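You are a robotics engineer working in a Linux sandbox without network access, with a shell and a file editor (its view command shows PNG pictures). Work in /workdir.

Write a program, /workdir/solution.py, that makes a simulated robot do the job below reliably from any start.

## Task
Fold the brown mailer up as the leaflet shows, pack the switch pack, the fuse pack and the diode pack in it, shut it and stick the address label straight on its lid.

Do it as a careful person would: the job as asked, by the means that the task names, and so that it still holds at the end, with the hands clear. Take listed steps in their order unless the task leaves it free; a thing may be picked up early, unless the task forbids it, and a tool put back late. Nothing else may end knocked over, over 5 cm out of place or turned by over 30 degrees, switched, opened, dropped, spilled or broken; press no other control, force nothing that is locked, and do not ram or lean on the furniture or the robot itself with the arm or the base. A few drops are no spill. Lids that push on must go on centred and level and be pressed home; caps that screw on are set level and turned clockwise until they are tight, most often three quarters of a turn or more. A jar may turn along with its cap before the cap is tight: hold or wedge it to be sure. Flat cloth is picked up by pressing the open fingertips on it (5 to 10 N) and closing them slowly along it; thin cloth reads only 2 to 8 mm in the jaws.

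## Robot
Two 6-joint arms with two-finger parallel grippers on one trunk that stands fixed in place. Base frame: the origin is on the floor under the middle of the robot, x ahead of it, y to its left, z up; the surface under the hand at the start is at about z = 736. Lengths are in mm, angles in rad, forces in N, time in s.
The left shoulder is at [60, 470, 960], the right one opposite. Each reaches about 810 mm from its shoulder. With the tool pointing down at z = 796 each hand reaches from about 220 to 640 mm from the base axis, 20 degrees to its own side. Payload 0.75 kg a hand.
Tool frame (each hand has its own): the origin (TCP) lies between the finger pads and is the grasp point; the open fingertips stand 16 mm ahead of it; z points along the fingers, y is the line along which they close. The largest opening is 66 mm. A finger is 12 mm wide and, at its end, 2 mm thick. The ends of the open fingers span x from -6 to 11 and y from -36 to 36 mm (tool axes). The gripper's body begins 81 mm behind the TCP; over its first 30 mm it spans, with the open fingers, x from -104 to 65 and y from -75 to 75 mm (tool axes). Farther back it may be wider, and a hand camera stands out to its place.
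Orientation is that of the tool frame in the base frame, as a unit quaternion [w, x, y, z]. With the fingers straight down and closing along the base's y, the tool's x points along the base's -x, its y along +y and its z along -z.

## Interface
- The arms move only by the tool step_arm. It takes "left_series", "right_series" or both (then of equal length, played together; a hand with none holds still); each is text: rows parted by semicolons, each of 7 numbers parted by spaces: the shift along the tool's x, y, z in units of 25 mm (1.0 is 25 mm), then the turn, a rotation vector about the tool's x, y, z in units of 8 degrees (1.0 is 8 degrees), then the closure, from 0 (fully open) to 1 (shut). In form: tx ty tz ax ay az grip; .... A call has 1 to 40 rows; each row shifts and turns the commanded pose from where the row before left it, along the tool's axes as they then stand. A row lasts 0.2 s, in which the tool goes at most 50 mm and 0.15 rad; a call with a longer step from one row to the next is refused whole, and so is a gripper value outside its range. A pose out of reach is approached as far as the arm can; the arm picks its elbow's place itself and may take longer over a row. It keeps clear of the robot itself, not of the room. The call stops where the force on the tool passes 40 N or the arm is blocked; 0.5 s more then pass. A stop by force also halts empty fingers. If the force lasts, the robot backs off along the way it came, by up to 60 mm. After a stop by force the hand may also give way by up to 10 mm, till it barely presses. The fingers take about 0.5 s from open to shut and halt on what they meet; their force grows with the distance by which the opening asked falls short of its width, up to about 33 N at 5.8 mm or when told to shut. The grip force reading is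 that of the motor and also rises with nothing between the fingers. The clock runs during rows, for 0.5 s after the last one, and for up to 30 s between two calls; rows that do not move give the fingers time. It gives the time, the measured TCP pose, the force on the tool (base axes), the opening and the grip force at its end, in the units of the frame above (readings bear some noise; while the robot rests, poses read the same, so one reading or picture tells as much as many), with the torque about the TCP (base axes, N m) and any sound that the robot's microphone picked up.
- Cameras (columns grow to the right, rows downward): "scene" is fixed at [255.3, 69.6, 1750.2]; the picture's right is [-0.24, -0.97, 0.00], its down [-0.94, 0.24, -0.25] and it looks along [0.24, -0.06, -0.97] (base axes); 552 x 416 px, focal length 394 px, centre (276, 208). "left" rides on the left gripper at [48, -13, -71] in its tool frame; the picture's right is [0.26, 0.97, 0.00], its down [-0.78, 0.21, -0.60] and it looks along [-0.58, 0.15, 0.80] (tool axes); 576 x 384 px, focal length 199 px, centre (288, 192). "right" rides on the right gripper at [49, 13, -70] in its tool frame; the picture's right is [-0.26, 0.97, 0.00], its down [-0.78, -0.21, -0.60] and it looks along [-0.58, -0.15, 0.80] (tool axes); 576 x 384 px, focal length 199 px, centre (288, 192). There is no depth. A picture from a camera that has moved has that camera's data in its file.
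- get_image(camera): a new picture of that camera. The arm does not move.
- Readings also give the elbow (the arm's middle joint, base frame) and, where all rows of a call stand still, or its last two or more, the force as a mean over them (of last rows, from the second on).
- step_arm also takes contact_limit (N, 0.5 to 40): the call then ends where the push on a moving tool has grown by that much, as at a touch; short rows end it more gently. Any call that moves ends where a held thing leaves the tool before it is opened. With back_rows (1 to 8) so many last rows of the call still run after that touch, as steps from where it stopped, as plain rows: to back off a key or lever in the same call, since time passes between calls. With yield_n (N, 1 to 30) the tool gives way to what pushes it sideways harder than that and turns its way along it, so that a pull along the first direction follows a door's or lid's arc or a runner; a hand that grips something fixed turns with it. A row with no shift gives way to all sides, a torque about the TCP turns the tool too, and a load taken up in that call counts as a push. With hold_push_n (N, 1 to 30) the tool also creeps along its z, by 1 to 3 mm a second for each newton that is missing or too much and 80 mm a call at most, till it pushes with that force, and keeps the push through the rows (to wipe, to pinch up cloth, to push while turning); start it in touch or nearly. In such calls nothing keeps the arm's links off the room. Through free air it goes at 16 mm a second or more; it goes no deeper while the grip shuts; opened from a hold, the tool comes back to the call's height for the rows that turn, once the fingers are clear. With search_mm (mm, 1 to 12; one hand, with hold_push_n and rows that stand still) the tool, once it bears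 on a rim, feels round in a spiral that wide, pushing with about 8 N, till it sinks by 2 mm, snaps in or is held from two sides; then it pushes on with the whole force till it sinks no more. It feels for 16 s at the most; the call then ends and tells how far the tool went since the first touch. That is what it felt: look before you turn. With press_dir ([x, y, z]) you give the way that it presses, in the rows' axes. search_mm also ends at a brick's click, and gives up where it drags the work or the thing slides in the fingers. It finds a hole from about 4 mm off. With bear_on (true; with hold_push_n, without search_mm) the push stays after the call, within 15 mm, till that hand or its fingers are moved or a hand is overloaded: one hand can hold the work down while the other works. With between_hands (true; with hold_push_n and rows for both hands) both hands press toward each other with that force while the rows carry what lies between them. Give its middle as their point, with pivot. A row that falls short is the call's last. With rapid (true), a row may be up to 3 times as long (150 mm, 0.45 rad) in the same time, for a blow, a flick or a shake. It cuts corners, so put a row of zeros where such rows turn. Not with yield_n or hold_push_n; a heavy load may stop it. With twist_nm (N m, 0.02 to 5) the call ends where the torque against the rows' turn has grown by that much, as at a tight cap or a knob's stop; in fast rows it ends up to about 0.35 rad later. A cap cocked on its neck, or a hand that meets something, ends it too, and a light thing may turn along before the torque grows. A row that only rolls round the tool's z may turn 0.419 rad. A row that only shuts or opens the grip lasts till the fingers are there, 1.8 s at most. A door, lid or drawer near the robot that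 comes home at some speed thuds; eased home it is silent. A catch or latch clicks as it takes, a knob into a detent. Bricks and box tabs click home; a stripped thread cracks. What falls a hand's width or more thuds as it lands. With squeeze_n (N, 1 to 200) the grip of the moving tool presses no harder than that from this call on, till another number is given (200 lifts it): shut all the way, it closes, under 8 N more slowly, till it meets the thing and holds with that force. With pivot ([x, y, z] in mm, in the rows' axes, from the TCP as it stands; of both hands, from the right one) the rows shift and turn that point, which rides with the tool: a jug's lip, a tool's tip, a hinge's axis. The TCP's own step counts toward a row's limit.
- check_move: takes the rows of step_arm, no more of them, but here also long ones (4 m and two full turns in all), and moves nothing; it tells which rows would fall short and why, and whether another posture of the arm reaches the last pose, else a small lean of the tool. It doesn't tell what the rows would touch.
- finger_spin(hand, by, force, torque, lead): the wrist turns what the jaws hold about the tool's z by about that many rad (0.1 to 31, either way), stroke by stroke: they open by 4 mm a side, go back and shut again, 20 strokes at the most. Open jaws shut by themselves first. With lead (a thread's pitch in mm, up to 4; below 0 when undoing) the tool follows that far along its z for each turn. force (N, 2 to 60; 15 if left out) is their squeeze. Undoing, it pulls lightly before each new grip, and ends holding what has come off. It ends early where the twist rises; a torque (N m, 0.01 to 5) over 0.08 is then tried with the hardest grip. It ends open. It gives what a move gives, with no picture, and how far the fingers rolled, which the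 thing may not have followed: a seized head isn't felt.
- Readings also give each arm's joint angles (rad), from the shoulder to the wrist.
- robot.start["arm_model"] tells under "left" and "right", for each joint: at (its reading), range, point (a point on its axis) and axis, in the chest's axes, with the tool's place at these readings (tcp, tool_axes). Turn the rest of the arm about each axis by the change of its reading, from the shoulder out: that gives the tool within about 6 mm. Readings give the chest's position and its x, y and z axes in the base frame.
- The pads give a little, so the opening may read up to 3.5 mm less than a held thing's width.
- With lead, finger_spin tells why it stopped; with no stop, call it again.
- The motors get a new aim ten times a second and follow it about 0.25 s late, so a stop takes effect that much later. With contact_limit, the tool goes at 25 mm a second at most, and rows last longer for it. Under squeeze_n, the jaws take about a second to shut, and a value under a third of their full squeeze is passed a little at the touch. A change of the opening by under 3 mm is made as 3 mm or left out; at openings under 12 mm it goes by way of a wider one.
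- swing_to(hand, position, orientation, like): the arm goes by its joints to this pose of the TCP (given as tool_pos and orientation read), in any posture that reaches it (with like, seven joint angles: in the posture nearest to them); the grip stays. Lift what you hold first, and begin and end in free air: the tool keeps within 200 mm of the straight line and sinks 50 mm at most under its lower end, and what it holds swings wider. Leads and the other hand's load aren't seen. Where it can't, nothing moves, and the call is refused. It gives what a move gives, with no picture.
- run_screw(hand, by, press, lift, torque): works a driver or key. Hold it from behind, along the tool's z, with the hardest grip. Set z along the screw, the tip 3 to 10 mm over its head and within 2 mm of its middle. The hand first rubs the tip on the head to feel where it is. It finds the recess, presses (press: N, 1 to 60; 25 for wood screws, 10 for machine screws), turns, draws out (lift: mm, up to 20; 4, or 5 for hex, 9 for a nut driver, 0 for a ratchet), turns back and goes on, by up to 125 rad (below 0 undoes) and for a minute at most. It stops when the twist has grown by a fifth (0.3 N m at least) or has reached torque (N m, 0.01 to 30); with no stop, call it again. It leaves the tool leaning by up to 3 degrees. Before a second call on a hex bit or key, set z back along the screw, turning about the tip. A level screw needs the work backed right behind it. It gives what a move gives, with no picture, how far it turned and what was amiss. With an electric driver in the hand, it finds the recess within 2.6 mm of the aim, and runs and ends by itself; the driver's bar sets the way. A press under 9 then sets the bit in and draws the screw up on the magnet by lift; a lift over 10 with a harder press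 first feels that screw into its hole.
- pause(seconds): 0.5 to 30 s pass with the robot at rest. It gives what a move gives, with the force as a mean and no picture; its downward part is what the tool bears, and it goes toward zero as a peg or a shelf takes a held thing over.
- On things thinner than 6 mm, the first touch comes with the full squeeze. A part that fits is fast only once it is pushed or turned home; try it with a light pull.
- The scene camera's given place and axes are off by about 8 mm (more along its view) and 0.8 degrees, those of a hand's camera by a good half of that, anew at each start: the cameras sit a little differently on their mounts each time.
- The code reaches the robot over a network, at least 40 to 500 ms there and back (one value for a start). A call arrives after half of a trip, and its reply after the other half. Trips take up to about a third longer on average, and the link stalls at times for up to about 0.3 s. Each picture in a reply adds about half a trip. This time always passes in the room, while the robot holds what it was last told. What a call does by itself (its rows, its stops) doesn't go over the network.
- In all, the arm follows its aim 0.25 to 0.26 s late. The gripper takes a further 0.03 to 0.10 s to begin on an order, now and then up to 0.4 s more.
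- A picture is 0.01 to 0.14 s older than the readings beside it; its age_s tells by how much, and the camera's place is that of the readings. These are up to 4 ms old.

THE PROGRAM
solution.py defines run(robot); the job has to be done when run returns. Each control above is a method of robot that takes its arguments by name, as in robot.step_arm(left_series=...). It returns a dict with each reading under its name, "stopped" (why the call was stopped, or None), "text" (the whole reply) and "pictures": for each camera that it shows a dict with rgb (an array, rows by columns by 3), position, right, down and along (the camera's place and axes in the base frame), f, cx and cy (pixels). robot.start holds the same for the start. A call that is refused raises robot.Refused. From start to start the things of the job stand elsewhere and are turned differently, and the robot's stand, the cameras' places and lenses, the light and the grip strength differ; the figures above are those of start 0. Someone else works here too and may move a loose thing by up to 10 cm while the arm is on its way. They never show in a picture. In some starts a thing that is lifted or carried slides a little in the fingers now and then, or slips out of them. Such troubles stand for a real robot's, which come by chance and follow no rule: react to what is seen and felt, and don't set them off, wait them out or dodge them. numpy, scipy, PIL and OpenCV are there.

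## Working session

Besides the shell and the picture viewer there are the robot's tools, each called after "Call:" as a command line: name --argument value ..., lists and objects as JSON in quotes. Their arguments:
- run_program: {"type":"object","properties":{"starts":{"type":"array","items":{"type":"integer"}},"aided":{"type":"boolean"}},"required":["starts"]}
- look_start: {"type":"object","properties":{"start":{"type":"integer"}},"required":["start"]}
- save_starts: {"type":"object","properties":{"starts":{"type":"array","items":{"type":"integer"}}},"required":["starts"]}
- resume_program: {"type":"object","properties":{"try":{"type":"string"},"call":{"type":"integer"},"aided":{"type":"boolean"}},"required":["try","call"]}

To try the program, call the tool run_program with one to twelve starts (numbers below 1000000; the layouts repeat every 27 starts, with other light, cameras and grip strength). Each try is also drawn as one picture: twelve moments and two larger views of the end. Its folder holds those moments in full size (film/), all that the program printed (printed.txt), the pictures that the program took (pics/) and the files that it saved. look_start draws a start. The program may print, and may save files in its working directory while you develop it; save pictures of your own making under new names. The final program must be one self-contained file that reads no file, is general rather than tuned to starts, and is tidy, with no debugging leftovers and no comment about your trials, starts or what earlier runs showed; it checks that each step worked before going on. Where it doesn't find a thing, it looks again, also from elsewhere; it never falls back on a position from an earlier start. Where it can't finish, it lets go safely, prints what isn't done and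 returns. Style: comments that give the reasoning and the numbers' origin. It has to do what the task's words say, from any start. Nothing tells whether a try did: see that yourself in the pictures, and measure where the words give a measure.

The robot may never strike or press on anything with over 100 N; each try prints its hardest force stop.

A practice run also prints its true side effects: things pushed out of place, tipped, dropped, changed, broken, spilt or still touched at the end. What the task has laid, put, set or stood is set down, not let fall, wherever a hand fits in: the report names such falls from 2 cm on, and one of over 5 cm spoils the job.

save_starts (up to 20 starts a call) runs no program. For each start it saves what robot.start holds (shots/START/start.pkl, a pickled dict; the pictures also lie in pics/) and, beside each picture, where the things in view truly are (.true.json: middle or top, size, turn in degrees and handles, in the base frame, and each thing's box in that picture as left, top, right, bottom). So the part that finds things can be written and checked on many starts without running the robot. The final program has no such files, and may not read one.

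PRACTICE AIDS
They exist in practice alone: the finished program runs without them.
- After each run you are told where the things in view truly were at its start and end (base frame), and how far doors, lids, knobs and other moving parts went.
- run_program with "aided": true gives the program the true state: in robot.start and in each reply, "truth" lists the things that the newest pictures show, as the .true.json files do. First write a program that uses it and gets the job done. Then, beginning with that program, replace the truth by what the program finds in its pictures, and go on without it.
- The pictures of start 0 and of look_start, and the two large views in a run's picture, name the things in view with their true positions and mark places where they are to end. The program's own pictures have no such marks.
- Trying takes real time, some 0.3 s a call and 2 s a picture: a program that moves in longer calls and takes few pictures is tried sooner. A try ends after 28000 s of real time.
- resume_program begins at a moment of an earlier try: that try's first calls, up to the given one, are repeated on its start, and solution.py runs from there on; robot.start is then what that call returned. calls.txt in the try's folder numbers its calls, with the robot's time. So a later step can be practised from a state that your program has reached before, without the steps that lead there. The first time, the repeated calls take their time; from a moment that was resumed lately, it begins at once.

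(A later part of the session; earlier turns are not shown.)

View /workdir/v/s.png

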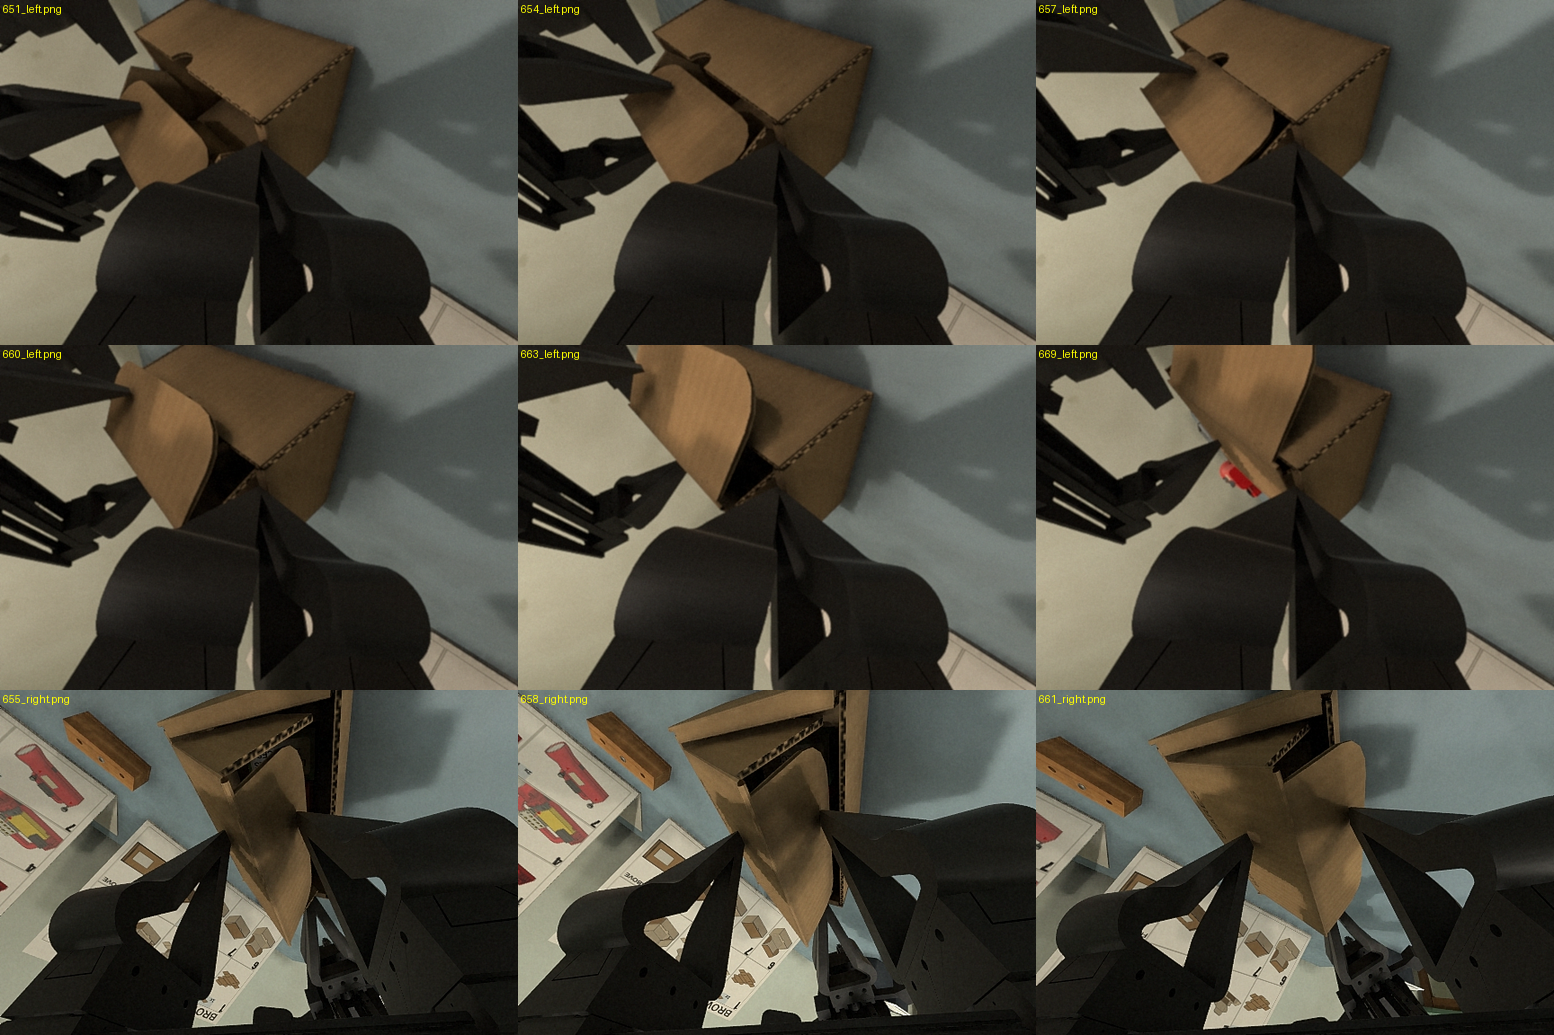

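```bash
cd /workdir && cat dev/ed.py && python3 - <<'E'
exec(open('dev/ed.py').read())
sub('55','''    Then the front finger swings clear, and the other presses the lid home."""''','''    Then the flap slides down past the front finger, which opens only when the flap is well behind
    the front wall, and the other finger presses the lid home."""''')
sub('55','''        home = [key(stages[-1][0] + 3, 104, 58, OPEN, 36), key(79, 98, 70, OPEN, 30), key(90, 90, 80, OPEN, 26)]''',
'''        home = [key(71, 112, 48, 42, 40), key(77, 104, 66, 44, 38), key(83, 96, 75, OPEN, 30), key(90, 90, 80, OPEN, 26)]''')
sub('70','''    """The tuck flap is only started, so that it keeps its spring and holds the lid shut."""
    return Task([pinching(shape, 'tuck', spots_on('tuck', 36, (-30, 0, 30), MID), ({'tuck': 100}, {'tuck': 55}), 2)])''',
'''    """The tuck flap is only started, so that it keeps its spring and holds the lid shut.
    If it has missed the box, it takes the lid back up."""
    missed = shape.angles['lid'] > 20
    goals = ({'lid': -15, 'tuck': 118}, {'lid': 15, 'tuck': 70}) if missed else ({'tuck': 100}, {'tuck': 55})
    return Task([pinching(shape, 'tuck', spots_on('tuck', 36, (-30, 0, 30), MID), goals, 6 if missed else 2)])''')
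sub('90','''    yield Step('crease the tuck flap', crease_tuck, {'tuck': 45}, past({'tuck': 30}))''',
'''    yield Step('crease the tuck flap', crease_tuck, {'tuck': 45, 'lid': 5},
               lambda shape: shape.angles['lid'] > 68 or shape.angles['lid'] < 38 and shape.angles['tuck'] > 30)''')
E
echo 'ROWS=4; PICS=0; COUNT=1' > dev/opts.py && ./go.sh x_one 131_start85/state_562; cat src/60_bench.py
```

```text
def sub(f,a,b):
    import glob
    f=glob.glob(f'/workdir/src/{f}*.py')[0] if f[0].isdigit() else '/workdir/'+f
    s=open(f).read(); assert s.count(a)==1,(f,a,s.count(a)); open(f,'w').write(s.replace(a,b))
563 1260s engage R@[30,214,0] az80 el0 r90 f0 L@[-82,-36,66] az-150 el32 r225 f0
575 1289s FOLD 562 shut lid @563 > 
# ---------------------------------------------------------------------------
# The bench: knowing where things are, and getting about among them
# ---------------------------------------------------------------------------

# How large the errors in Arm.set_errors are expected to be, from the robot's description.
ERROR_SIZES = np.repeat([0.03, 0.03, 0.008, 4.0, 0.005, 3.0], 3)
# An arm's joint readings, its camera's pose in the blank's frame, and the weights of that pose's errors.
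Sighting = namedtuple('Sighting', 'arm reading camera weight')


class Bench:
    def __init__(self, robot):
        self.rig = Rig(robot)
        self.random = np.random.default_rng(0)
        self.mailer = self.room = None
        self.things = {}  # the poses of the label and the packs, as long as they lie about
        self.wanted = None  # the one of them that is being fetched
        self.cleared = False  # whether the packs have been moved out of the blank's way
        self.delivered = set()
        self.latched = set()  # the sides whose tabs have clicked home

    @property
    def shape(self):
        """The mailer in its own frame.  Slight bends spring back, so what seems to lie almost flat does lie flat."""
        angles = self.mailer.angles
        return Mailer(angles={raised: angles[raised] for name in NAMES if abs(angles[name]) > 9 for raised in carried_by(name)})

    # Getting about

    def clearance(self, arm, joints, gap, other_balls):
        """By posture, the arm's gaps to the mailer, the table, the other things, the other arm and the trunk."""
        balls = arm.balls(joints, gap)
        return np.stack([(self.mailer.distance(balls[..., :3]) - balls[..., 3]).min(-1),
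                         (balls[..., 2] - balls[..., 3]).min(-1) - self.rig.table_z, self.room.clearance(balls),
                         balls_apart(balls, other_balls), 3 * trunk_gap(arm.shoulder, arm.tool(joints))], -1)

    def route(self, arm, goal, gap, other_balls, wanted=30.0):
        """A path to the goal that keeps clear of everything, or None.  The fingers move in the middle of it.
        Detours lift the arm at the shoulder near either end and, failing that, stray at random."""
        lift = -np.eye(6)[1]
        detours = [[]] + [[arm.q + a * lift, goal + b * lift] for a, b in
                          sorted(itertools.product((0.0, 0.12, 0.3, 0.55), repeat=2), key=sum)[1:]]
        stray = self.random.normal(size=(120, 3, 6)) * [0.2, 0.1, 0.25, 0.2, 0.2, 0.2]
        detours += [[arm.q + a + 0.15 * lift, (arm.q + goal) / 2 + b + 0.5 * lift, goal + c + 0.15 * lift]
                    for a, b, c in stray]
        best = (np.inf, None)
        for detour in detours:
            stops = [arm.q, *(np.clip(q, JOINT_LOW, JOINT_HIGH) for q in detour), goal]
            joints = np.concatenate([[arm.q]] + [joint_line(a, b) for a, b in zip(stops, stops[1:])])
            gaps = np.interp(np.linspace(0, 1, len(joints)), (0.2, 0.6), (arm.gap, gap))
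            fine, fine_gaps = np.split(ndimage.zoom(np.c_[joints, gaps], (3, 1), order=1, mode='nearest'), [6], 1)
            clear = self.clearance(arm, fine, fine_gaps[:, 0], other_balls)
            # Near its ends the route cannot be much clearer than they are.
            way = np.r_[0, np.cumsum(norm(np.diff(arm.tool(fine)[:, :3, 3], axis=0)))][:, None]
            needed = np.minimum(wanted, np.minimum(clear[0] + 0.15 * way, clear[-1] + 0.15 * (way[-1] - way)))
            lack = (needed - clear).max()
            if lack < best[0] and np.all(clear > (clear[[0, -1]] - 2).min(0, initial=8)):
                best = (lack, Path(arm, [Row(q, g, NO_PUSH) for q, g in zip(joints[1:], gaps[1:])]))
                if lack < 3:
                    break
        return best[1]

    def travel(self, goals, wanted=30.0):
        """Bring one or both arms to their goals, each given as (joints, opening)."""
        goals = {arm: (q, arm.gap if arm.load else gap) for arm, (q, gap) in goals.items()}
        for order in itertools.permutations(goals):
            standing = {arm: arm.balls(arm.q, arm.gap) for arm in self.rig.arms}
            paths = []
            for arm in order:
                standing[arm] = arm.balls(*goals[arm])
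                if balls_apart(*standing.values()) < 0:
                    break
                path = self.route(arm, *goals[arm], standing[self.rig.other(arm)], wanted)
                if not path:
                    break
                arm.trim = np.zeros(6)  # it belonged to the old posture
                paths.append(path.wait())
            else:
                steps = np.arange(max(len(path.rows) for path in paths))
                swept = [path.arm.balls(np.array([row.q for row in path.rows]).take(steps, 0, mode='clip'), OPEN)
                         for path in paths]
                for together in [paths] if balls_apart(swept[0], swept[-1]).min() > 25 else zip(paths):
                    self.rig.move(*together)
                for path in paths:
                    if len(path.rows) > 4:
                        path.arm.learn()
                return
        raise Setback('there is no clear way for the arms')

    def deploy(self, goals):
        """The same, but an arm without a goal is parked."""
        self.travel({arm: goals.get(arm, arm.parked) for arm in self.rig.arms})

    def park(self, *arms):
        self.travel({arm: arm.parked for arm in arms or self.rig.arms})

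    def viewpoints(self, arm, target, distances, clear=40.0, elevations=(40, 88)):
        """Random postures in which the hand's camera has the target in the part
        of its picture that the fingers leave free."""
        count = 1500
        axes = leaning(*self.random.uniform([0, elevations[0], 0], [360, elevations[1], 360], (count, 3)).T)
        aim = turn(X, self.random.uniform(-25, -5, count)) @ turn(Y, self.random.uniform(-15, 15, count))
        camera = shift(target) @ axes @ shift(np.outer(self.random.uniform(*distances, count), -Z)) @ aim
        joints = arm.solve(camera @ inverse(arm.mount))
        joints = joints[(joint_margin(joints) > 0.1) & (abs(joints[:, 3]) < 1.6)]
        other = self.rig.other(arm)
        return joints[self.clearance(arm, joints, OPEN, other.balls(other.q, other.gap)).min(-1) > clear]

    # Finding things

    def survey(self, view):
        """Find the packs, the label and the obstacles in a scene picture taken with the arms parked."""
        self.things = {name: spot_loose(view, name, self.rig.table_z)[1] for name in LOOKS}
        self.room = Room(view, self.mailer, self.things)

    def calibrate(self):
        """The flat blank is a target of known shape.  Pictures of it from many postures
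        give each arm's errors, the table's height and the scene camera's true pose."""
        rig = self.rig
        scene = rig.view()
        score, self.mailer = search(scene, Mailer(shift([450, -130, rig.table_z])), 300, range(0, 360, 4))
        if score < 0.6:
            raise Setback('the blank is not in sight')
        self.survey(scene)
        sightings = self.sight_blank(rig.left) + self.sight_blank(rig.right)
        scene = rig.view()
        _, now = search(scene, self.mailer, 130, yaw_of(self.mailer.pose) + np.arange(-40, 41, 4))
        if norm(now.corners('lid') - self.mailer.corners('lid')).max() > 20:
            raise Setback('the blank has been moved')
        self.mailer = Mailer(self.fit_arms(sightings))
        rig.table_z = self.mailer.pose[2, 3]
        self.locate_camera(scene, 40)
        rig.scene_pose = scene.pose = self.mailer.pose @ scene.pose
        self.survey(scene)

    def fit_arms(self, sightings):
        """Set the arms' errors so that the sightings agree, but for a few that may be false.  Gives the blank's pose."""
        def misfit(x):
            for arm, errors in zip(self.rig.arms, x[4:].reshape(2, -1)):
                arm.set_errors(errors * ERROR_SIZES)
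                arm.q = arm.joints()
            found = np.array([arm.tool(reading + arm.zero) @ arm.mount for arm, reading, _, _ in sightings])
            off = twist_of(inverse(lying(*x[:4]) @ [s.camera for s in sightings]) @ found)
            return np.r_[np.einsum('nij,nj->ni', [s.weight for s in sightings], off).ravel(), x[4:]]

        first = np.r_[self.mailer.pose[:3, 3], yaw_of(self.mailer.pose), np.zeros(2 * len(ERROR_SIZES))]
        for _ in range(5):
            best = optimize.least_squares(misfit, first, loss='soft_l1', f_scale=2.0).x
            errors = norm(misfit(best)[:6 * len(sightings)].reshape(-1, 6))
            if errors.max() < 8:
                return lying(*best[:4])
            del sightings[errors.argmax()]
        misfit(first)
        raise Setback('the pictures of the blank do not agree')

    def locate_camera(self, view, spread):
        """Give the view its pose in the flat blank's frame."""
        _, seen = search(view, self.mailer, spread, yaw_of(self.mailer.pose) + np.arange(-10, 11, 2))
        view.pose = inverse(seen.pose) @ view.pose
        return fit_camera(view, Mailer())

    def sight_blank(self, arm, count=11):
        """Sightings from postures that lie far apart."""
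        postures = np.concatenate([self.viewpoints(arm, apply(self.mailer.pose, [x, y, 0]), (170, 330), 70, (30, 88))
                                   for x, y in ((0, 0), (0, 140), (-80, 40), (80, 40))])
        chosen = [arm.q]
        for _ in range(count):
            apart = norm((postures[:, None] - chosen) * [3, 3, 3, 1.2, 1.5, 0.6]).min(1)
            chosen.append(postures[apart.argmax()])
        sightings, chosen = [], chosen[1:]
        while chosen:
            self.travel({arm: (chosen.pop(np.argmin(norm(np.array(chosen) - arm.q))), OPEN)}, wanted=60)
            view = self.rig.view(arm)
            information, fitting = self.locate_camera(view, 70)
            if fitting > 70:
                # The encoders' steps alone leave 1.5 mrad and 0.4 mm.
                doubt = np.linalg.inv(information) + np.diag(np.repeat([0.0015, 0.4], 3) ** 2)
                sightings.append(Sighting(arm, arm.joints() - arm.zero, view.pose, np.linalg.cholesky(np.linalg.inv(doubt)).T))
        self.park(arm)
        if len(sightings) < 6:
            raise Setback(f'the {arm.name} camera saw too little of the blank')
        return sightings

    def look(self, *arms, guesses=(), **hinges):
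        """Bring the mailer and the loose packs up to date from the scene camera and these
        arms' cameras.  Gives how well the pictures bear the mailer's shape out."""
        for arm in self.rig.arms:
            arm.foot = arm.usual_foot
        views = [self.rig.view(arm) for arm in (None, *arms)]
        self.mailer, fit = read_mailer(views, guesses or [self.mailer], **hinges)
        # What is left of an arm's errors in this posture shows in how far its camera had to give.
        for arm, view in zip(arms, views[1:]):
            arm.foot = view.pose @ inverse(arm.tool() @ arm.mount) @ arm.foot
        for name in PACKS.keys() & self.things.keys():
            score, pose = spot(views[0], name, ON_TABLE, self.things[name][:3, 3], 140, range(0, 180, 10), 3)
            if score > SURE:
                self.things[name] = pose
        self.room.put_packs(self.things, self.wanted)
        return fit

    def aim_at(self, arm, names):
        """Bring a hand's camera to a place nearby that shows these panels well.  Tells whether there is one."""
        rim = apply(self.mailer.frames[EDGE_PANEL], EDGE_POINT - EDGE_NORMAL)[np.isin(NAMES, sum(map(carried_by, names), []))[EDGE_PANEL] & (EDGE_HINGE < 0)]
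        postures = self.viewpoints(arm, rim.mean(0), (190, 340), 60, (35, 70))
        if arm.load or not len(postures):
            return False
        eyes = (arm.tool(postures) @ arm.mount)[:, :3, 3]
        hidden = np.array([(self.mailer.cast(eye, rim)[1] < -3).mean() for eye in eyes])
        costs = norm(postures - arm.q) + 4 * hidden + norm(eyes - rim.mean(0)) / 200
        self.travel({arm: (postures[costs.argmin()], OPEN)})
        return True

    def inspect(self, outcome, thorough=False):
        """See how far these hinges have got toward the outcome.  A thorough look takes none of the others for granted."""
        square = {name: 90 for side in self.latched for name in held_by(side)}
        mailer = self.mailer = self.mailer.bent(square)
        guesses = [mailer.bent({name: share * angle + (1 - share) * mailer.angles[name] for name, angle in outcome.items()})
                   for share in ((1, 0, 0.5) if outcome else [0])]
        free = [name for name in NAMES if name not in square and not name.endswith('inner wall')]
        worked, others = ([name for name in free if (name in outcome) == wanted] for wanted in (True, False))
        self.mailer, shown = guesses[thorough and bool(outcome)], list(outcome) or NAMES
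        middle = self.mailer.corners(shown[0]).mean(0)
        arms = sorted(self.rig.arms, key=lambda arm: -norm(arm.tool()[:3, 3] - middle))
        arms = [arm for arm in arms if self.aim_at(arm, shown)]
        return self.look(*arms, guesses=guesses, worked=worked, others=others if thorough else creased(mailer, others),
                         doubt=ANY_ANGLE if thorough else 20)
```

Call:
resume_program --try "131_start85" --call 562 --aided true

```text
start 85: the program crashed; ended at 1306 s after 34 calls; force stops 0; side effects: none; picture: runs/133_start85/film.png
truly, at the start (base frame, mm): brown mailer middle [393.0, 41.0, 744.0], turned -86.0 degrees; switch pack middle [369.0, 359.0, 750.0], turned 76.0 degrees; brown mailer inside top [397.0, 42.0, 745.0], turned -86.0 degrees; fuse pack middle [673.0, 184.0, 750.0], turned -175.0 degrees; diode pack middle [496.0, 347.0, 750.0], turned -70.0 degrees; address label middle [620.0, 309.0, 818.0], turned -89.0 degrees; brown mailer front wall middle [310.0, 35.0, 744.0], turned to 0.0 degrees (shut 90.0, open 0.0); brown mailer right front ear middle [319.0, -67.0, 744.0], turned to -0.0 degrees (shut 90.0, open 0.0); brown mailer right outer wall middle [401.0, -73.0, 744.0], turned to -0.0 degrees (shut 90.0, open 0.0); brown mailer left front ear middle [303.0, 137.0, 744.0], turned to -0.0 degrees (shut 90.0, open 0.0); brown mailer right wall top middle [404.0, -108.0, 744.0], turned to -0.0 degrees (shut 90.0, open 0.0); brown mailer left outer wall middle [384.0, 156.0, 744.0], turned to -0.0 degrees (shut 90.0, open 0.0); brown mailer right inner wall middle [407.0, -142.0, 744.0], turned to -0.0 degrees (shut 90.0, open 0.0); brown mailer back wall middle [476.0, 48.0, 744.0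], turned to -0.0 degrees (shut 90.0, open 0.0); brown mailer right back ear middle [482.0, -55.0, 744.0], turned to 0.0 degrees (shut 90.0, open 0.0); brown mailer left wall top middle [381.0, 191.0, 744.0], turned to -0.0 degrees (shut 90.0, open 0.0)
truly, at the end (base frame, mm): address label middle [620.0, 309.0, 818.0], turned -89.0 degrees; brown mailer left wall top middle [499.0, -71.0, 807.0], turned to 85.7 degrees (shut 90.0, open 0.0); brown mailer right wall top middle [384.0, -183.0, 807.0], turned to 83.7 degrees (shut 90.0, open 0.0); brown mailer left outer wall middle [502.0, -69.0, 775.0], turned to 89.6 degrees (shut 90.0, open 0.0); brown mailer left lid wing middle [494.0, -78.0, 781.0], turned to 91.4 degrees (shut 90.0, open 0.0); brown mailer left inner wall middle [497.0, -74.0, 777.0], turned to 93.6 degrees (shut 90.0, open 0.0); brown mailer lid middle [442.0, -127.0, 804.0], turned to 91.4 degrees (shut 90.0, open 0.0); brown mailer right lid wing middle [392.0, -178.0, 781.0], turned to 91.3 degrees (shut 90.0, open 0.0); brown mailer right inner wall middle [387.0, -180.0, 777.0], turned to 95.6 degrees (shut 90.0, open 0.0); brown mailer right outer wall middle [382.0, -185.0, 775.0], turned to 89.6 degrees (shut 90.0, open 0.0); brown mailer front wall middle [406.0, -90.0, 775.0], turned to 89.2 degrees (shut 90.0, open 0.0); brown mailer tuck flap middle [408.0, -92.0, 774.0], turned to 88.2 degrees (shut 90.0, open 0.0); brown mailer back wall middle [477.0, -164.0, 775.0], turned to 91.2 degrees (shut 90.0, open 0.0); thumb screw middle [453.0, -414.0, 801.0], turned -98.0 degrees; leaflet middle [811.0, -92.0, 875.0], turned -100.0 degrees; label feeder middle [680.0, 310.0, 780.0], turned -89.0 degrees
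truly, parts that move: brown mailer front wall turns from 90 (shut) to 0 (open) degrees: 0 at the start, 0 to 89.8 on the way, 89.2 at the end; brown mailer right front ear turns from 90 (shut) to 0 (open) degrees: -0 at the start, -0 to -0 on the way, -0 at the end; brown mailer right outer wall turns from 90 (shut) to 0 (open) degrees: -0 at the start, -0 to 89.6 on the way, 89.6 at the end; brown mailer left front ear turns from 90 (shut) to 0 (open) degrees: -0 at the start, -0 to -0 on the way, -0 at the end; brown mailer right wall top turns from 90 (shut) to 0 (open) degrees: -0 at the start, -0 to 83.7 on the way, 83.7 at the end; brown mailer left outer wall turns from 90 (shut) to 0 (open) degrees: -0 at the start, -0 to 90 on the way, 89.6 at the end; brown mailer right inner wall turns from 90 (shut) to 0 (open) degrees: -0 at the start, -0 to 95.6 on the way, 95.6 at the end; brown mailer back wall turns from 90 (shut) to 0 (open) degrees: -0 at the start, -0 to 91.2 on the way, 91.2 at the end
test
```

```bash
cd /workdir && cat runs/133_start85/log.txt | cut -c1-500 | tail -5
```

```text
573 1270s look 1 fit355 (450.2,-128.1)/-131.4 F90 B90 lid3 tuck44 RBe90 RFe90 Ro90 Rt90 Ri90 Rw94 LBe90 LFe90 Lo90 Lt90 Li90 Lw92 | 
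591 1300s perform lid6 tuck65|tuck111|lid14 tuck118|lid29|lid46 tuck121|lid61 tuck117|lid70 tuck104|lid79 tuck100|lid92 tuck88
596 1304s look 2 fit673 (444.2,-124.1)/-135.3 F90 B90 lid93 tuck101 RBe90 RFe90 Ro90 Rt90 Ri90 Rw94 LBe90 LFe90 Lo90 Lt90 Li90 Lw92 | tuck+13
596 1304s FOLD 562 shut lid @566 ERR596[tuck+13] > lid91 tuck88
596 1304s SAVED 
```

```bash
cd /workdir && echo 'ROWS=5; PICS=0; COUNT=2' > dev/opts.py && ./go.sh x_one 131_start85/state_593 131_start81/state_722
```

```text
593 1320s FOLD 593 crease tuck flap > 
593 1320s SETBACK there is no place on the table where the arms can do this
593 1320s FOLD 593 crease tuck flap > 
593 1320s SETBACK there is no place on the table where the arms can do this
```

Call:
resume_program --try "131_start81" --call 722 --aided true

```text
start 81: the program crashed; ended at 1574 s after 0 calls; force stops 0; side effects: none; picture: runs/134_start81/film.png
truly, at the start (base frame, mm): brown mailer middle [406.0, -111.0, 747.0], turned -129.0 degrees; switch pack middle [404.0, 105.0, 754.0], turned 121.0 degrees; brown mailer inside top [409.0, -113.0, 749.0], turned -129.0 degrees; fuse pack middle [424.0, 185.0, 754.0], turned -158.0 degrees; diode pack middle [598.0, 109.0, 754.0], turned -28.0 degrees; address label middle [674.0, 129.0, 821.0], turned -113.0 degrees; brown mailer right front ear middle [279.0, -140.0, 747.0], turned to -0.0 degrees (shut 90.0, open 0.0); brown mailer front wall middle [342.0, -59.0, 747.0], turned to 0.0 degrees (shut 90.0, open 0.0); brown mailer right outer wall middle [334.0, -200.0, 747.0], turned to -0.0 degrees (shut 90.0, open 0.0); brown mailer right wall top middle [312.0, -228.0, 747.0], turned to -0.0 degrees (shut 90.0, open 0.0); brown mailer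 left front ear middle [407.0, 20.0, 747.0], turned to -0.0 degrees (shut 90.0, open 0.0); brown mailer left inner wall middle [522.0, 32.0, 747.0], turned to -0.0 degrees (shut 90.0, open 0.0); brown mailer right inner wall middle [291.0, -254.0, 747.0], turned to -0.0 degrees (shut 90.0, open 0.0); brown mailer left wall top middle [501.0, 6.0, 747.0], turned to -0.0 degrees (shut 90.0, open 0.0); brown mailer right back ear middle [405.0, -242.0, 747.0], turned to 0.0 degrees (shut 90.0, open 0.0); brown mailer back wall middle [471.0, -163.0, 747.0], turned to -0.0 degrees (shut 90.0, open 0.0)
truly, at the end (base frame, mm): brown mailer middle [446.0, -46.0, 747.0], turned -124.0 degrees; switch pack middle [475.0, -8.0, 757.0], turned -35.0 degrees; brown mailer inside top [449.0, -49.0, 749.0], turned -124.0 degrees; fuse pack middle [448.0, -41.0, 757.0], turned 145.0 degrees; diode pack middle [422.0, -78.0, 757.0], turned -33.0 degrees; address label middle [674.0, 129.0, 821.0], turned -113.0 degrees; brown mailer tuck flap middle [400.0, -15.0, 876.0], turned to 31.2 degrees (shut 90.0, open 0.0); brown mailer right lid wing middle [403.0, -104.0, 823.0], turned to 91.4 degrees (shut 90.0, open 0.0); brown mailer lid middle [455.0, -53.0, 841.0], turned to 50.4 degrees (shut 90.0, open 0.0); brown mailer right wall top middle [400.0, -113.0, 811.0], turned to 83.9 degrees (shut 90.0, open 0.0); brown mailer right inner wall middle [402.0, -109.0, 780.0], turned to 95.4 degrees (shut 90.0, open 0.0); brown mailer left lid wing middle [484.0, 14.0, 823.0], turned to 91.5 degrees (shut 90.0, open 0.0); brown mailer right outer wall middle [398.0, -115.0, 779.0], turned to 89.6 degrees (shut 90.0, open 0.0); brown mailer left wall top middle [491.0, 20.0, 811.0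], turned to 82.3 degrees (shut 90.0, open 0.0); brown mailer front wall middle [403.0, -17.0, 778.0], turned to 90.0 degrees (shut 90.0, open 0.0); brown mailer back wall middle [488.0, -75.0, 779.0], turned to 91.0 degrees (shut 90.0, open 0.0)
truly, parts that move: brown mailer right front ear turns from 90 (shut) to 0 (open) degrees: -0 at the start, -1.7 to 128.9 on the way, 89.5 at the end; brown mailer front wall turns from 90 (shut) to 0 (open) degrees: 0 at the start, 0 to 135.8 on the way, 90 at the end; brown mailer right outer wall turns from 90 (shut) to 0 (open) degrees: -0 at the start, -0 to 90.4 on the way, 89.6 at the end; brown mailer right wall top turns from 90 (shut) to 0 (open) degrees: -0 at the start, -0.1 to 136 on the way, 83.9 at the end; brown mailer left front ear turns from 90 (shut) to 0 (open) degrees: -0 at the start, -1.7 to 128.2 on the way, 89.5 at the end; brown mailer left inner wall turns from 90 (shut) to 0 (open) degrees: -0 at the start, -0 to 98.7 on the way, 97 at the end; brown mailer right inner wall turns from 90 (shut) to 0 (open) degrees: -0 at the start, -0 to 107.9 on the way, 95.4 at the end; brown mailer left wall top turns from 90 (shut) to 0 (open) degrees: -0 at the start, -0 to 82.3 on the way, 82.3 at the end
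test
```

```bash
cd /workdir && grep -v ' look [01]' runs/134_start81/log.txt | cut -c1-400 | tail -12
```

```text
722 1574s SAVED 
722 1574s FOLD 722 crease tuck flap > 
722 1574s SETBACK there is no place on the table where the arms can do this
722 1574s SAVED 
722 1574s FOLD 722 crease tuck flap > 
722 1574s SETBACK there is no place on the table where the arms can do this
722 1574s SAVED 
```

```bash
cd /workdir && cat src/58_planning.py; cat dev/why3.py dev/t_pick.py | head -40; ./w.sh 131 'crease tuck'
```

```text
# ---------------------------------------------------------------------------
# Planning: which arm, which way, and where the mailer has to lie for it
# ---------------------------------------------------------------------------
# A task is one stroke, or two for the two hands (the second mostly holds the
# mailer down).  A station is a pose of the mailer on the table.

# mismatch tells from the two hands' spots what it costs to use them together.
# lift is how far the holding hand raises its part of the mailer while the other gets underneath.
Task = namedtuple('Task', 'strokes mismatch lift', defaults=(lambda a, b: 0, 0))
# anchor is the frame in which the stroke is told, if that is not the mailer's.
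Part = namedtuple('Part', 'arm stroke way anchor', defaults=[None])
# The crowding up to which a station is aimed at, and up to which it will do once the mailer has got near it.
ROOMY, CRAMPED = 0.95, 1.16


def no_nearer_than(distance):
    return lambda a, b: np.where(norm(a - b) > distance, 0, np.inf)


def way_costs(room, arm, stroke, stations):
    """How awkward each way of the stroke is for the arm, by station and way; inf if it cannot be done."""
    wrists = np.array([apply(key.tool, -HAND * Z) for key in stroke.keys], np.float32)
    shoulders = apply(inverse(stations), arm.shoulder).astype(np.float32)
    station, way = np.nonzero(np.all([norm(w - shoulders[:, None]) < 598 for w in wrists], 0))
    strain, before = np.zeros(len(way)), None
    balls = SPARSE[4 * stroke.picking:]  # to pick a thing up, the fingers have to come near it
    for key in stroke.keys:
        tool = stations[station] @ key.tool[way]
        q = arm.solve(tool)
        tip = apply(tool, fingertip(stroke.ways.finger[way], key.gap))
        # Each of these is 1 at its limit and 0 where there is room to spare.
        tight = [1 - joint_margin(q) / 0.12,
                 (35 - room.clearance(moved_balls(tool, hand_balls(key.gap, balls)))) / 25,
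                 (25 - trunk_gap(arm.shoulder, tool)) / 15,
                 (abs(q - (q if before is None else before)).max(-1) - 0.5) / 0.4,
                 (40 - room.from_edge[room.cells(tip)]) / 25 * (tip[:, 2] < room.table_z + 8) * (not stroke.picking)]
        strain = np.max([strain, *tight], 0)
        station, way, strain, before = (values[strain < 1] for values in (station, way, strain, q))
    costs = np.full((len(stations), len(stroke.ways.cost)), np.inf)
    # The arms were calibrated with the forearm rolled by up to 1.6 rad, and an arm that is
    # nearly straight has little say in how hard it pushes.
    costs[station, way] = (stroke.ways.cost[way] + 4 * strain ** 2 + 0.3 * before[:, 3] ** 2
                           + 5 * np.maximum(0.9 - before[:, 2], 0) ** 2)
    if stroke.toll and len(way):
        station, way = np.unique(station), np.unique(way)
        costs[np.ix_(station, way)] += stroke.toll(arm, some(stroke.ways, way), stations[station])
    return costs


def least_costs(room, arm, stroke, stations):
    """The cost of the best way at each station, worked out in portions that take little memory."""
    portions = np.array_split(stations, 1 + len(stations) * len(stroke.ways.cost) // 50000)
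    return np.concatenate([way_costs(room, arm, stroke, portion).min(1, initial=np.inf) for portion in portions])


def holding_costs(room, arm, stroke, track):
    """The same for keeping hold from the start of a track up to each of its poses.  No joint may flip on the way."""
    costs = way_costs(room, arm, stroke, track)
    costs[1:][abs(np.diff(arm.solve(track[:, None] @ stroke.keys[2].tool), axis=0)).max(-1) > 0.6] = np.inf
    return np.maximum.accumulate(costs)


def swept_balls(arm, stroke, ways, station):
    """The room that the arm takes in the course of each of these ways."""
    keys = stroke.keys[::-1][::1 + len(stroke.keys) // 8]
    return np.concatenate([arm.balls(arm.solve(station @ key.tool[ways]), key.gap, SPARSE) for key in keys], -2)


def cheapest(costs, count):
    order = np.argsort(costs)[:count]
    return order[np.isfinite(costs[order])]


def pair_up(arms, task, costs, stations):
    """The cheapest ways that keep the arms clear of each other at all these stations.  Gives the cost and the parts."""
    strokes = task.strokes
    # A little chance in the short list keeps it from being all of one kind.
    ways = [cheapest(c + np.random.default_rng(0).uniform(0, 3, len(c)), 100) for c in costs]
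    if not all(map(len, ways)):
        return np.inf, None
    if len(strokes) == 1:
        return costs[0].min(), [Part(arms[0], strokes[0], costs[0].argmin())]
    total = (costs[0][ways[0], None] + costs[1][ways[1]]
             + task.mismatch(strokes[0].ways.spot[ways[0], None], strokes[1].ways.spot[ways[1]]))
    first, second = ([swept_balls(*part, station).astype(np.float32) for station in stations]
                     for part in zip(arms, strokes, ways))
    best = (np.inf, None)
    for k, row in enumerate(total):
        worth = np.flatnonzero(row < best[0])
        if len(worth):
            apart = np.min([balls_apart(a[k], b[worth]) for a, b in zip(first, second)], 0)
            row = row[worth] + np.where(apart > 10, 4 * np.maximum((35 - apart) / 25, 0) ** 2, np.inf)
            if row.min() < best[0]:
                best = (row.min(), list(map(Part, arms, strokes, (ways[0][k], ways[1][worth[row.argmin()]]))))
    return best


def has_room(room, task, stations, limit):
    """Whether the mailer can go through the task's shapes at these stations."""
    return np.all([room.crowding(key.shape, stations) < limit for key in task.strokes[0].keys[2::3]], 0)


def cast_task(room, arms, task, station):
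    """Share a task out among the arms.  Gives the cost and the parts."""
    if not has_room(room, task, station[None], CRAMPED):
        return np.inf, None
    return min((pair_up(order, task, [way_costs(room, *part, station[None])[0] for part in zip(order, task.strokes)],
                        [station]) for order in (arms, arms[::-1])), key=lambda option: option[0])


def drag_spots(shape):
    """Where fingertips can press the mailer to drag it: on small panels that lie flat on the table, or on the
    shut box.  Also gives how far apart two of them have to be to turn it, and a spot near its centre of mass."""
    if shape.shut:
        return rectangle_corners((130, 72), BOX_HEIGHT), 140.0, BOX_HEIGHT * Z
    spots = [shape.corners(name).mean(0) * LEVEL + CARD * Z for name in NAMES
             if shape.corners(name)[:, 2].max() < 6 and name.endswith(('ear', 'wing', 'er wall'))]
    return np.reshape(spots, (-1, 3)), 240.0, np.array([0, 80 if shape.angles['bottom'] > 5 else 25, CARD])


def hold_strain(room, arms, shape, stations):
    """Roughly how hard it is to shift and to turn the mailer at these stations: from 0 (easy) to 1 (impossible)."""
    towing = np.full(len(stations), np.inf)
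    for count, stroke, arm in itertools.product((4, 24), handles(shape), arms[::-1]):
        dear = towing > 3
        towing[dear] = np.minimum(towing[dear], least_costs(room, arm, stroke.thinned(count), stations[dear]))
    spots, spread, _ = drag_spots(shape)
    there = apply(stations[:, None], spots)
    left, right = np.maximum([(norm((there - shoulder) * LEVEL) - 600) / 60 for shoulder in SHOULDER.values()],
                             np.maximum((45 - room.from_edge[room.cells(there)]) / 25, 0.25))
    a, b = np.nonzero(norm(spots - spots[:, None]) > spread)
    turning = np.minimum(np.clip(towing / 6 - 0.5, 0, 1), np.maximum(left[:, a], right[:, b]).min(1, initial=1))
    return np.minimum(turning, np.minimum(left, right).min(1, initial=1)), turning


class Stations:
    """A grid of stations, and the shortest way to slide the mailer to each of them."""

    TICKS = np.arange(200, 621, 20.0), np.arange(-420, 161, 20.0), np.arange(0, 360, 10.0)
    LEVER = 2.5  # mm of sliding that a degree of turning counts as

    def __init__(self, room, arms, mailer, shunned=()):
        self.room, self.arms, self.start = room, arms, mailer.pose
        x, y, yaw = np.meshgrid(*self.TICKS, indexing='ij')
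        self.poses = lying(x, y, room.table_z, yaw).reshape(-1, 4, 4)
        self.crowding = np.concatenate([room.crowding(mailer, part) for part in np.array_split(self.poses, 30)])
        free, strains = self.crowding < 1, np.ones((2, x.size))
        strains[:, free] = np.maximum(self.crowding[free], hold_strain(room, arms, mailer.at(np.eye(4)), self.poses[free]))
        for pose in shunned:
            strains[1, self.apart(self.poses, pose) < 36] = 1
        toll, turning_toll = np.where(strains < 1, 1 + 30 * strains ** 2, np.inf)
        self.crowding = strains[0]
        index = np.arange(x.size).reshape(x.shape)
        links = []
        for step in itertools.product((-1, 0, 1), repeat=3):
            a, b = index.ravel(), np.roll(index, step, (0, 1, 2)).ravel()
            length = self.apart(self.poses[a], self.poses[b])
            tolls = np.maximum(turning_toll[a], turning_toll[b]) if step[2] else toll[b]
            links.append(np.c_[a, b, length * np.where(length > 0, tolls, 0)][length < 40])
        near = np.flatnonzero(self.apart(self.poses, self.start) < 36)
        links.append(np.c_[np.full(len(near), x.size), near, (self.apart(self.poses[near], self.start) + 1) * toll[near]])
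        a, b, length = np.concatenate(links).T
        use = np.isfinite(length) & (length > 0)
        graph = sparse.csr_matrix((length[use], (a[use].astype(int), b[use].astype(int))), (x.size + 1,) * 2)
        effort, self.previous = dijkstra(graph, indices=x.size, return_predecessors=True)
        self.effort = effort[:-1]

    @classmethod
    def apart(cls, a, b):
        return np.hypot(norm(a[..., :2, 3] - b[..., :2, 3]), cls.LEVER * wrap(yaw_of(a) - yaw_of(b)))

    @classmethod
    def in_steps(cls, track, step):
        return np.concatenate([track[:1]] + [between(a, b, np.linspace(0, 1, int(cls.apart(a, b) / step) + 2)[1:])
                                             for a, b in zip(track, track[1:])])

    def track(self, goal):
        """The poses on the way from the start to a station."""
        if goal == len(self.poses):
            return self.start[None]
        return np.concatenate([self.track(self.previous[goal]), self.poses[[goal]]])

    def best_for(self, tasks, random, beyond):
        """A station beyond that distance which serves the first of the tasks and as many as possible of
        those after it, or None.  Mostly a sample of the stations and of the ways is enough to find one."""
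        open_to = np.flatnonzero(np.isfinite(self.effort) & (self.apart(self.poses, self.start) >= beyond))
        for tasks, station_count, way_count in zip(itertools.tee(tasks), (1500, None), (60, 300)):
            rounds = self.short_lists(tasks, random.permutation(open_to)[:station_count], way_count)
            merits = {}
            for _, stations in rounds:
                for rank, station in enumerate(stations[:way_count]):
                    # Neighbours in rank are much alike, so once a station has passed, only a few more are tested.
                    if station not in merits and (rank ** 0.5 in range(8) or np.isinf([*merits.values()]).all()):
                        merits[station] = self.merit(station, [task for task, _ in rounds])
            if np.isfinite([*merits.values()]).any() and (len(rounds[0][1]) > 10 or not station_count):
                return max(merits, key=merits.get)
        return None

    def own_costs(self, stations):
        return self.effort[stations] / 200 + 6 * self.crowding[stations] ** 2

    def short_lists(self, tasks, stations, way_count):
        """For each task, the cheapest stations that serve it and those before it, if each arm is taken by itself."""
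        costs, rounds = self.own_costs(stations), []
        for task in tasks:
            alone = np.array([[least_costs(self.room, arm, stroke.thinned(way_count), self.poses[stations])
                               for stroke in task.strokes] for arm in self.arms])
            costs = costs + (alone[:, 0] + alone[::-1, 1:].sum(1)).min(0)
            keep = cheapest(costs, 10 * way_count)
            keep = keep[has_room(self.room, task, self.poses[stations[keep]], ROOMY)][:400] if len(keep) else keep
            if not len(keep):
                break
            stations, costs = stations[keep], costs[keep]
            rounds.append((task, stations))
        return rounds

    def merit(self, station, tasks):
        """What a station is worth for as many of the tasks as both arms together can do there."""
        costs = (cast_task(self.room, self.arms, task, self.poses[station])[0] for task in tasks)
        gains = np.cumsum([9 - cost for cost in itertools.takewhile(np.isfinite, costs)])
        return max(gains, default=-np.inf) - self.own_costs(station)
"""why3.py run/state: the next step at this saved state: by yaw: roomy / reachable / room for task / worker / holder / both / both and reachable"""
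from t_pick import *
b=bench(sys.argv[1]); r,arms=b.room,b.rig.arms; r.nudging=True
if len(sys.argv)>2: exec(sys.argv[2])
step=b.steps_left()[0]; t=step.task(b.shape); print(step.name,ps(b.mailer.pose),astr(b.mailer.angles),[len(k.ways.cost) for k in t.strokes],'handles',[len(k.ways.cost) for k in handles(b.shape)])
St=Stations(r,arms,b.mailer); yaws=wrap(yaw_of(St.poses)+1)
for yaw in range(-180,180,20):
    i=np.flatnonzero((yaws>=yaw)&(yaws<yaw+20)); i=i[r.crowding(b.mailer,St.poses[i])<1]
    if not len(i): continue
    o=f'{yaw}:{len(i)}/{np.isfinite(St.effort[i]).sum()}'
    i=i[has_room(r,t,St.poses[i],ROOMY)]
    if len(i):
        A=np.array([[least_costs(r,a,k,St.poses[i]) for k in t.strokes] for a in arms]); ok=(A[:,0]+A[::-1,1:].sum(1)).min(0)<99
        o+=f'/{len(i)} w%d,%d'%tuple(np.isfinite(A[:,0]).sum(1))+(' h%d,%d'%tuple(np.isfinite(A[:,1]).sum(1)) if len(t.strokes)>1 else '')+f' ={ok.sum()}/{np.isfinite(St.effort[i[ok]]).sum()}'
    print(o)
import sys,os,gzip,pickle; sys.path[:0]=['/workdir','/workdir/dev']
from solution import *; import solution as S
def bench(f):
    st=pickle.load(gzip.open(f'/workdir/runs/{f}.gz' if '/' in f else f'/workdir/mock/{f}.gz')); os.environ['STATE']=f; os.chdir('/tmp')
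    class R: start=st['arms'][0]['reply']; Refused=KeyError
    return begin(R,Job)
if __name__=='__main__':
  tray=Mailer().bent({n:90 for n in NAMES if 'wall' in n or 'ear' in n}).bent({'front wall':89})
  for n in PACKS: w=placing(tray,n,pack_grips()).ways; print(n,[(int(s[0]),round(np.degrees(np.arcsin(-a[2,2]))),round(float(c),1)) for s,a,c in zip(w.spot,w.axes,w.cost)])
  print(spreading(tray).ways.cost)
  for s in range(27):
    b=bench(str(s)); o=[]
    for n in PACKS:
        w=placing(tray,n,pack_grips()).ways; t=''
        for yaw in (0,180):
            b.packs[n]=b.packs[n]@turn(Z,yaw); t+=''.join(sorted({p.arm.name[0] for p in b.picks(n,w)}))+'/'
        o.append(t)
    print(s,*o,ps(b.label),*[f'{p.arm.name[0]}{heading(-p.grip.axes[0,:3,2])+90:.0f}' for p in b.picks('label',label_grips())][:7])
131:51 (359,-0)/-89 R@[30,250,2] az90 r90 545 crease tuck flap t @558 > tuck44
131:52 (317,38)/-80 R@[0,250,2] az90 r90 782 crease tuck flap t @794 > tuck44
131:53 (319,77)/-89 R@[0,250,2] az78 r90 515 crease tuck flap t @527 > tuck43
131:61 (357,-34)/-89 L@[30,250,2] az102 r270 574 crease tuck flap t @589 > tuck45
131:69 (394,-17)/-88 L@[30,250,2] az90 r270 640 crease tuck flap t @652 > tuck43
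131:71 (337,42)/-89 R@[0,250,2] az90 r90 558 crease tuck flap t @570 > tuck44
131:76 (324,-92)/-89 R@[30,250,2] az90 r90 546 crease tuck flap t @559 > tuck43
131:77 (399,1)/-90 L@[-30,250,2] az90 r270 577 crease tuck flap t @589 > tuck44
131:81 (402,-18)/-89 R@[-30,250,2] az65 r90 655 crease tuck flap @658 > lid8 tuck34
131:81 722 crease tuck flap >
131:85 (356,18)/-90 R@[30,250,2] az90 r90 540 crease tuck flap t @552 > tuck44
```

```bash
cd /workdir/dev && python3 why3.py 131_start81/state_722; python3 why3.py 131_start85/state_593;  python3 why3.py 131_start85/state_540; cat ../src/30_kinematics.py
```

```text
crease the tuck flap (443.6,-43.6)/-124.4 F90 B90 lid52 tuck30 RBe90 RFe90 Ro90 Rt90 Ri90 Rw92 LBe90 LFe90 Lo90 Lt90 Li90 Lw90 [0] handles [0, 0, 0]
-180:787/0/774 w0,0 =0/0
-160:769/0/757 w0,0 =0/0
-140:802/0/785 w0,0 =0/0
-120:868/0/855 w0,0 =0/0
-100:922/0/907 w0,0 =0/0
-80:848/0/832 w0,0 =0/0
-60:788/0/773 w0,0 =0/0
-40:777/0/764 w0,0 =0/0
-20:810/0/796 w0,0 =0/0
0:787/0/774 w0,0 =0/0
20:769/0/756 w0,0 =0/0
40:803/0/787 w0,0 =0/0
60:869/0/856 w0,0 =0/0
80:922/0/910 w0,0 =0/0
100:848/0/834 w0,0 =0/0
120:788/0/771 w0,0 =0/0
140:777/0/763 w0,0 =0/0
160:811/0/798 w0,0 =0/0
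crease the tuck flap (444.0,-122.8)/-134.7 F90 B90 lid51 tuck53 RBe90 RFe90 Ro90 Rt90 Ri90 Rw92 LBe90 LFe90 Lo90 Lt90 Li90 Lw97 [0] handles [0, 0, 0]
-180:710/0/699 w0,0 =0/0
-160:696/0/682 w0,0 =0/0
-140:709/0/696 w0,0 =0/0
-120:760/0/748 w0,0 =0/0
-100:796/0/787 w0,0 =0/0
-80:723/0/711 w0,0 =0/0
-60:665/0/649 w0,0 =0/0
-40:659/0/646 w0,0 =0/0
-20:699/0/688 w0,0 =0/0
0:710/0/699 w0,0 =0/0
20:695/0/683 w0,0 =0/0
40:711/0/697 w0,0 =0/0
60:759/0/748 w0,0 =0/0
80:795/0/787 w0,0 =0/0
100:723/0/711 w0,0 =0/0
120:664/0/648 w0,0 =0/0
140:660/0/645 w0,0 =0/0
160:697/0/687 w0,0 =0/0
crease the tuck flap (356.7,18.0)/-90.6 F90 B90 RBe90 RFe90 Ro90 Rt90 Ri90 Rw90 LBe90 LFe90 Lo90 Lt90 Li90 Lw92 [18] handles [22, 8, 8]
-180:710/693/699 w82,62 =144/144
-160:696/689/682 w31,199 =230/228
-140:709/699/697 w6,249 =255/253
-120:760/752/748 w6,182 =188/185
-100:796/781/787 w28,109 =137/137
-80:723/711/711 w62,49 =111/111
-60:665/656/650 w92,28 =120/120
-40:659/649/646 w64,117 =181/181
-20:699/680/688 w4,154 =158/158
0:710/668/699 w0,195 =195/195
20:695/606/683 w0,283 =283/283
40:711/554/697 w0,265 =265/265
60:759/551/748 w0,140 =140/140
80:795/565/787 w0,13 =13/13
100:723/502/711 w18,0 =18/18
120:664/473/648 w102,0 =102/102
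140:660/531/645 w152,0 =152/152
160:697/634/687 w148,4 =152/152
# ---------------------------------------------------------------------------
# The arms' kinematics and shape
# ---------------------------------------------------------------------------
# Six joints: waist, shoulder, elbow, forearm roll, wrist pitch, tool roll.  At
# zero the arm points straight up.  The lengths
# follow from the joints' places in robot.start["arm_model"].

UPPER_ARM, FOREARM, HAND = 305.85, 300.0, 199.7
JOINT_AXES = Z, Y, Y, Z, Y, Z
SHOULDER = {'left': np.array([60.0, 470.0, 960.0]), 'right': np.array([60.0, -470.0, 960.0])}
# The joints' ranges less a margin.  The wrist pitch stays well above zero and
# the elbow bent, because the robot's own solver loses its way at both.
JOINT_LOW = np.array([-2.6, -1.2, 0.3, -2.95, 0.3, -2.95])
JOINT_HIGH = np.array([2.6, 1.37, 2.7, 2.95, 2.1, 2.95])

OPEN = 66.0
# A fingertip is a chisel edge at this z of the tool, between these two x.
TIP_Z, TIP_X = 15.5, (-1.0, 8.5)
TIP = np.array([np.mean(TIP_X), 0.0, TIP_Z])
FINGER_TAPER = 0.38  # how much thicker a finger gets per mm from its tip


def link_frames(shoulder, q):
    """The frames of the six joints and, last, of the tool."""
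    frames = [shift(shoulder)]
    for j, (axis, length) in enumerate(zip(JOINT_AXES, (0, 0, UPPER_ARM, FOREARM, 0, 0))):
        frames.append(frames[-1] @ shift(length * Z) @ turn(axis, np.degrees(q[..., j])))
    return frames[1:] + [frames[-1] @ shift(HAND * Z)]


def forward(shoulder, q):
    return link_frames(shoulder, q)[-1]


def backward(shoulder, tool):
    """Joints for a tool pose, elbow up and wrist pitch positive.  Out of reach,
    the elbow comes out straight, which is outside its allowed range."""
    wrist = apply(tool, -HAND * Z) - shoulder
    cos_elbow = np.clip((dot(wrist, wrist) - UPPER_ARM ** 2 - FOREARM ** 2) / (2 * UPPER_ARM * FOREARM), -1, 1)
    waist, elbow = np.arctan2(wrist[..., 1], wrist[..., 0]), np.arccos(cos_elbow)
    lift = (np.arctan2(norm(wrist[..., :2]), wrist[..., 2])
            - np.arctan2(FOREARM * np.sin(elbow), UPPER_ARM + FOREARM * cos_elbow))
    forearm = (turn(Z, np.degrees(waist)) @ turn(Y, np.degrees(lift + elbow)))[..., :3, :3]
    m = np.swapaxes(forearm, -1, -2) @ tool[..., :3, :3]
    return np.stack([waist, lift, elbow, np.arctan2(m[..., 1, 2], m[..., 0, 2]),
                     np.arccos(np.clip(m[..., 2, 2], -1, 1)), np.arctan2(m[..., 2, 1], -m[..., 2, 0])], -1)


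def joint_margin(q):
    """How far (rad) the nearest joint is from its end.  The wrist bends less toward
    the side of the big camera, which would meet the forearm."""
    camera_side = 2.1 - 0.55 * np.clip(-1.3 * np.cos(q[..., 5]), 0, 1) - q[..., 4]
    return np.minimum(np.minimum(q - JOINT_LOW, JOINT_HIGH - q).min(-1), camera_side)


def trunk_gap(shoulder, tool):
    """The robot keeps the centre line of an arm 222 mm from the base's axis.  This is how much farther it is."""
    wrist = apply(tool, -HAND * Z)
    points = [shoulder + share * (wrist - shoulder) for share in (0.7, 0.85, 1)]
    return norm(np.array(points + [apply(tool, -HAND / 2 * Z), tool[..., :3, 3]]) * LEVEL).min(0) - 222


def shut_hand():
    """Balls (x, y, z, radius in the tool frame) that fill the shut hand, and how they move as it opens."""
    balls = []
    for back in (3, 8, 15, 24, 36, 52, 70):  # each finger is a wedge that widens from its tip
        r = min(1 + 0.21 * back, 14)
        balls += [(x, side * 0.95 * r, TIP_Z - back, r) for side in (-1, 1)
                  for x in (TIP_X[0] - 0.4 * back + r, TIP_X[1] + 0.24 * back - r)]
    opening = np.sign(balls) * [0, 0.5, 0, 0]
    balls += [(x, y, -90, 15) for x in (-10, 10) for y in (-63, 63)]  # the ends of the fingers' rail
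    balls += [(0, y, -95, 24) for y in (-36, 36)]
    balls += [(52, 0, -84, 19), (-80, 0, -112, 32)]  # the two cameras
    balls += [(-4, 0, -112, 38), (0, 0, -158, 36), (0, 0, -HAND, 42)]  # motors and wrist
    return np.array(balls, float), np.pad(opening, ((0, len(balls) - len(opening)), (0, 0)))


SHUT_HAND, OPENING = shut_hand()
# The fingers' tips, middles and roots and the hand's body; they suffice for coarse checks.
SPARSE = np.r_[4, 7, 16, 19, 24:39]


def hand_balls(gap, which=slice(None)):
    return SHUT_HAND[which] + np.multiply.outer(gap, OPENING[which])


def moved_balls(pose, balls):
    centres = balls[..., :3] @ np.swapaxes(pose[..., :3, :3], -1, -2) + pose[..., None, :3, 3]
    return np.concatenate([centres, np.broadcast_to(balls[..., 3:], centres.shape[:-1] + (1,))], -1)


FOREARM_BALLS = np.array([(0, 0, z, 40) for z in (0, 60, 120, 180, 240)], float)


def balls_apart(a, b):
    """The least gap between two sets of balls."""
    gaps = norm(a[..., :, None, :3] - b[..., None, :, :3]) - a[..., :, None, 3] - b[..., None, :, 3]
    return gaps.min((-1, -2))
```

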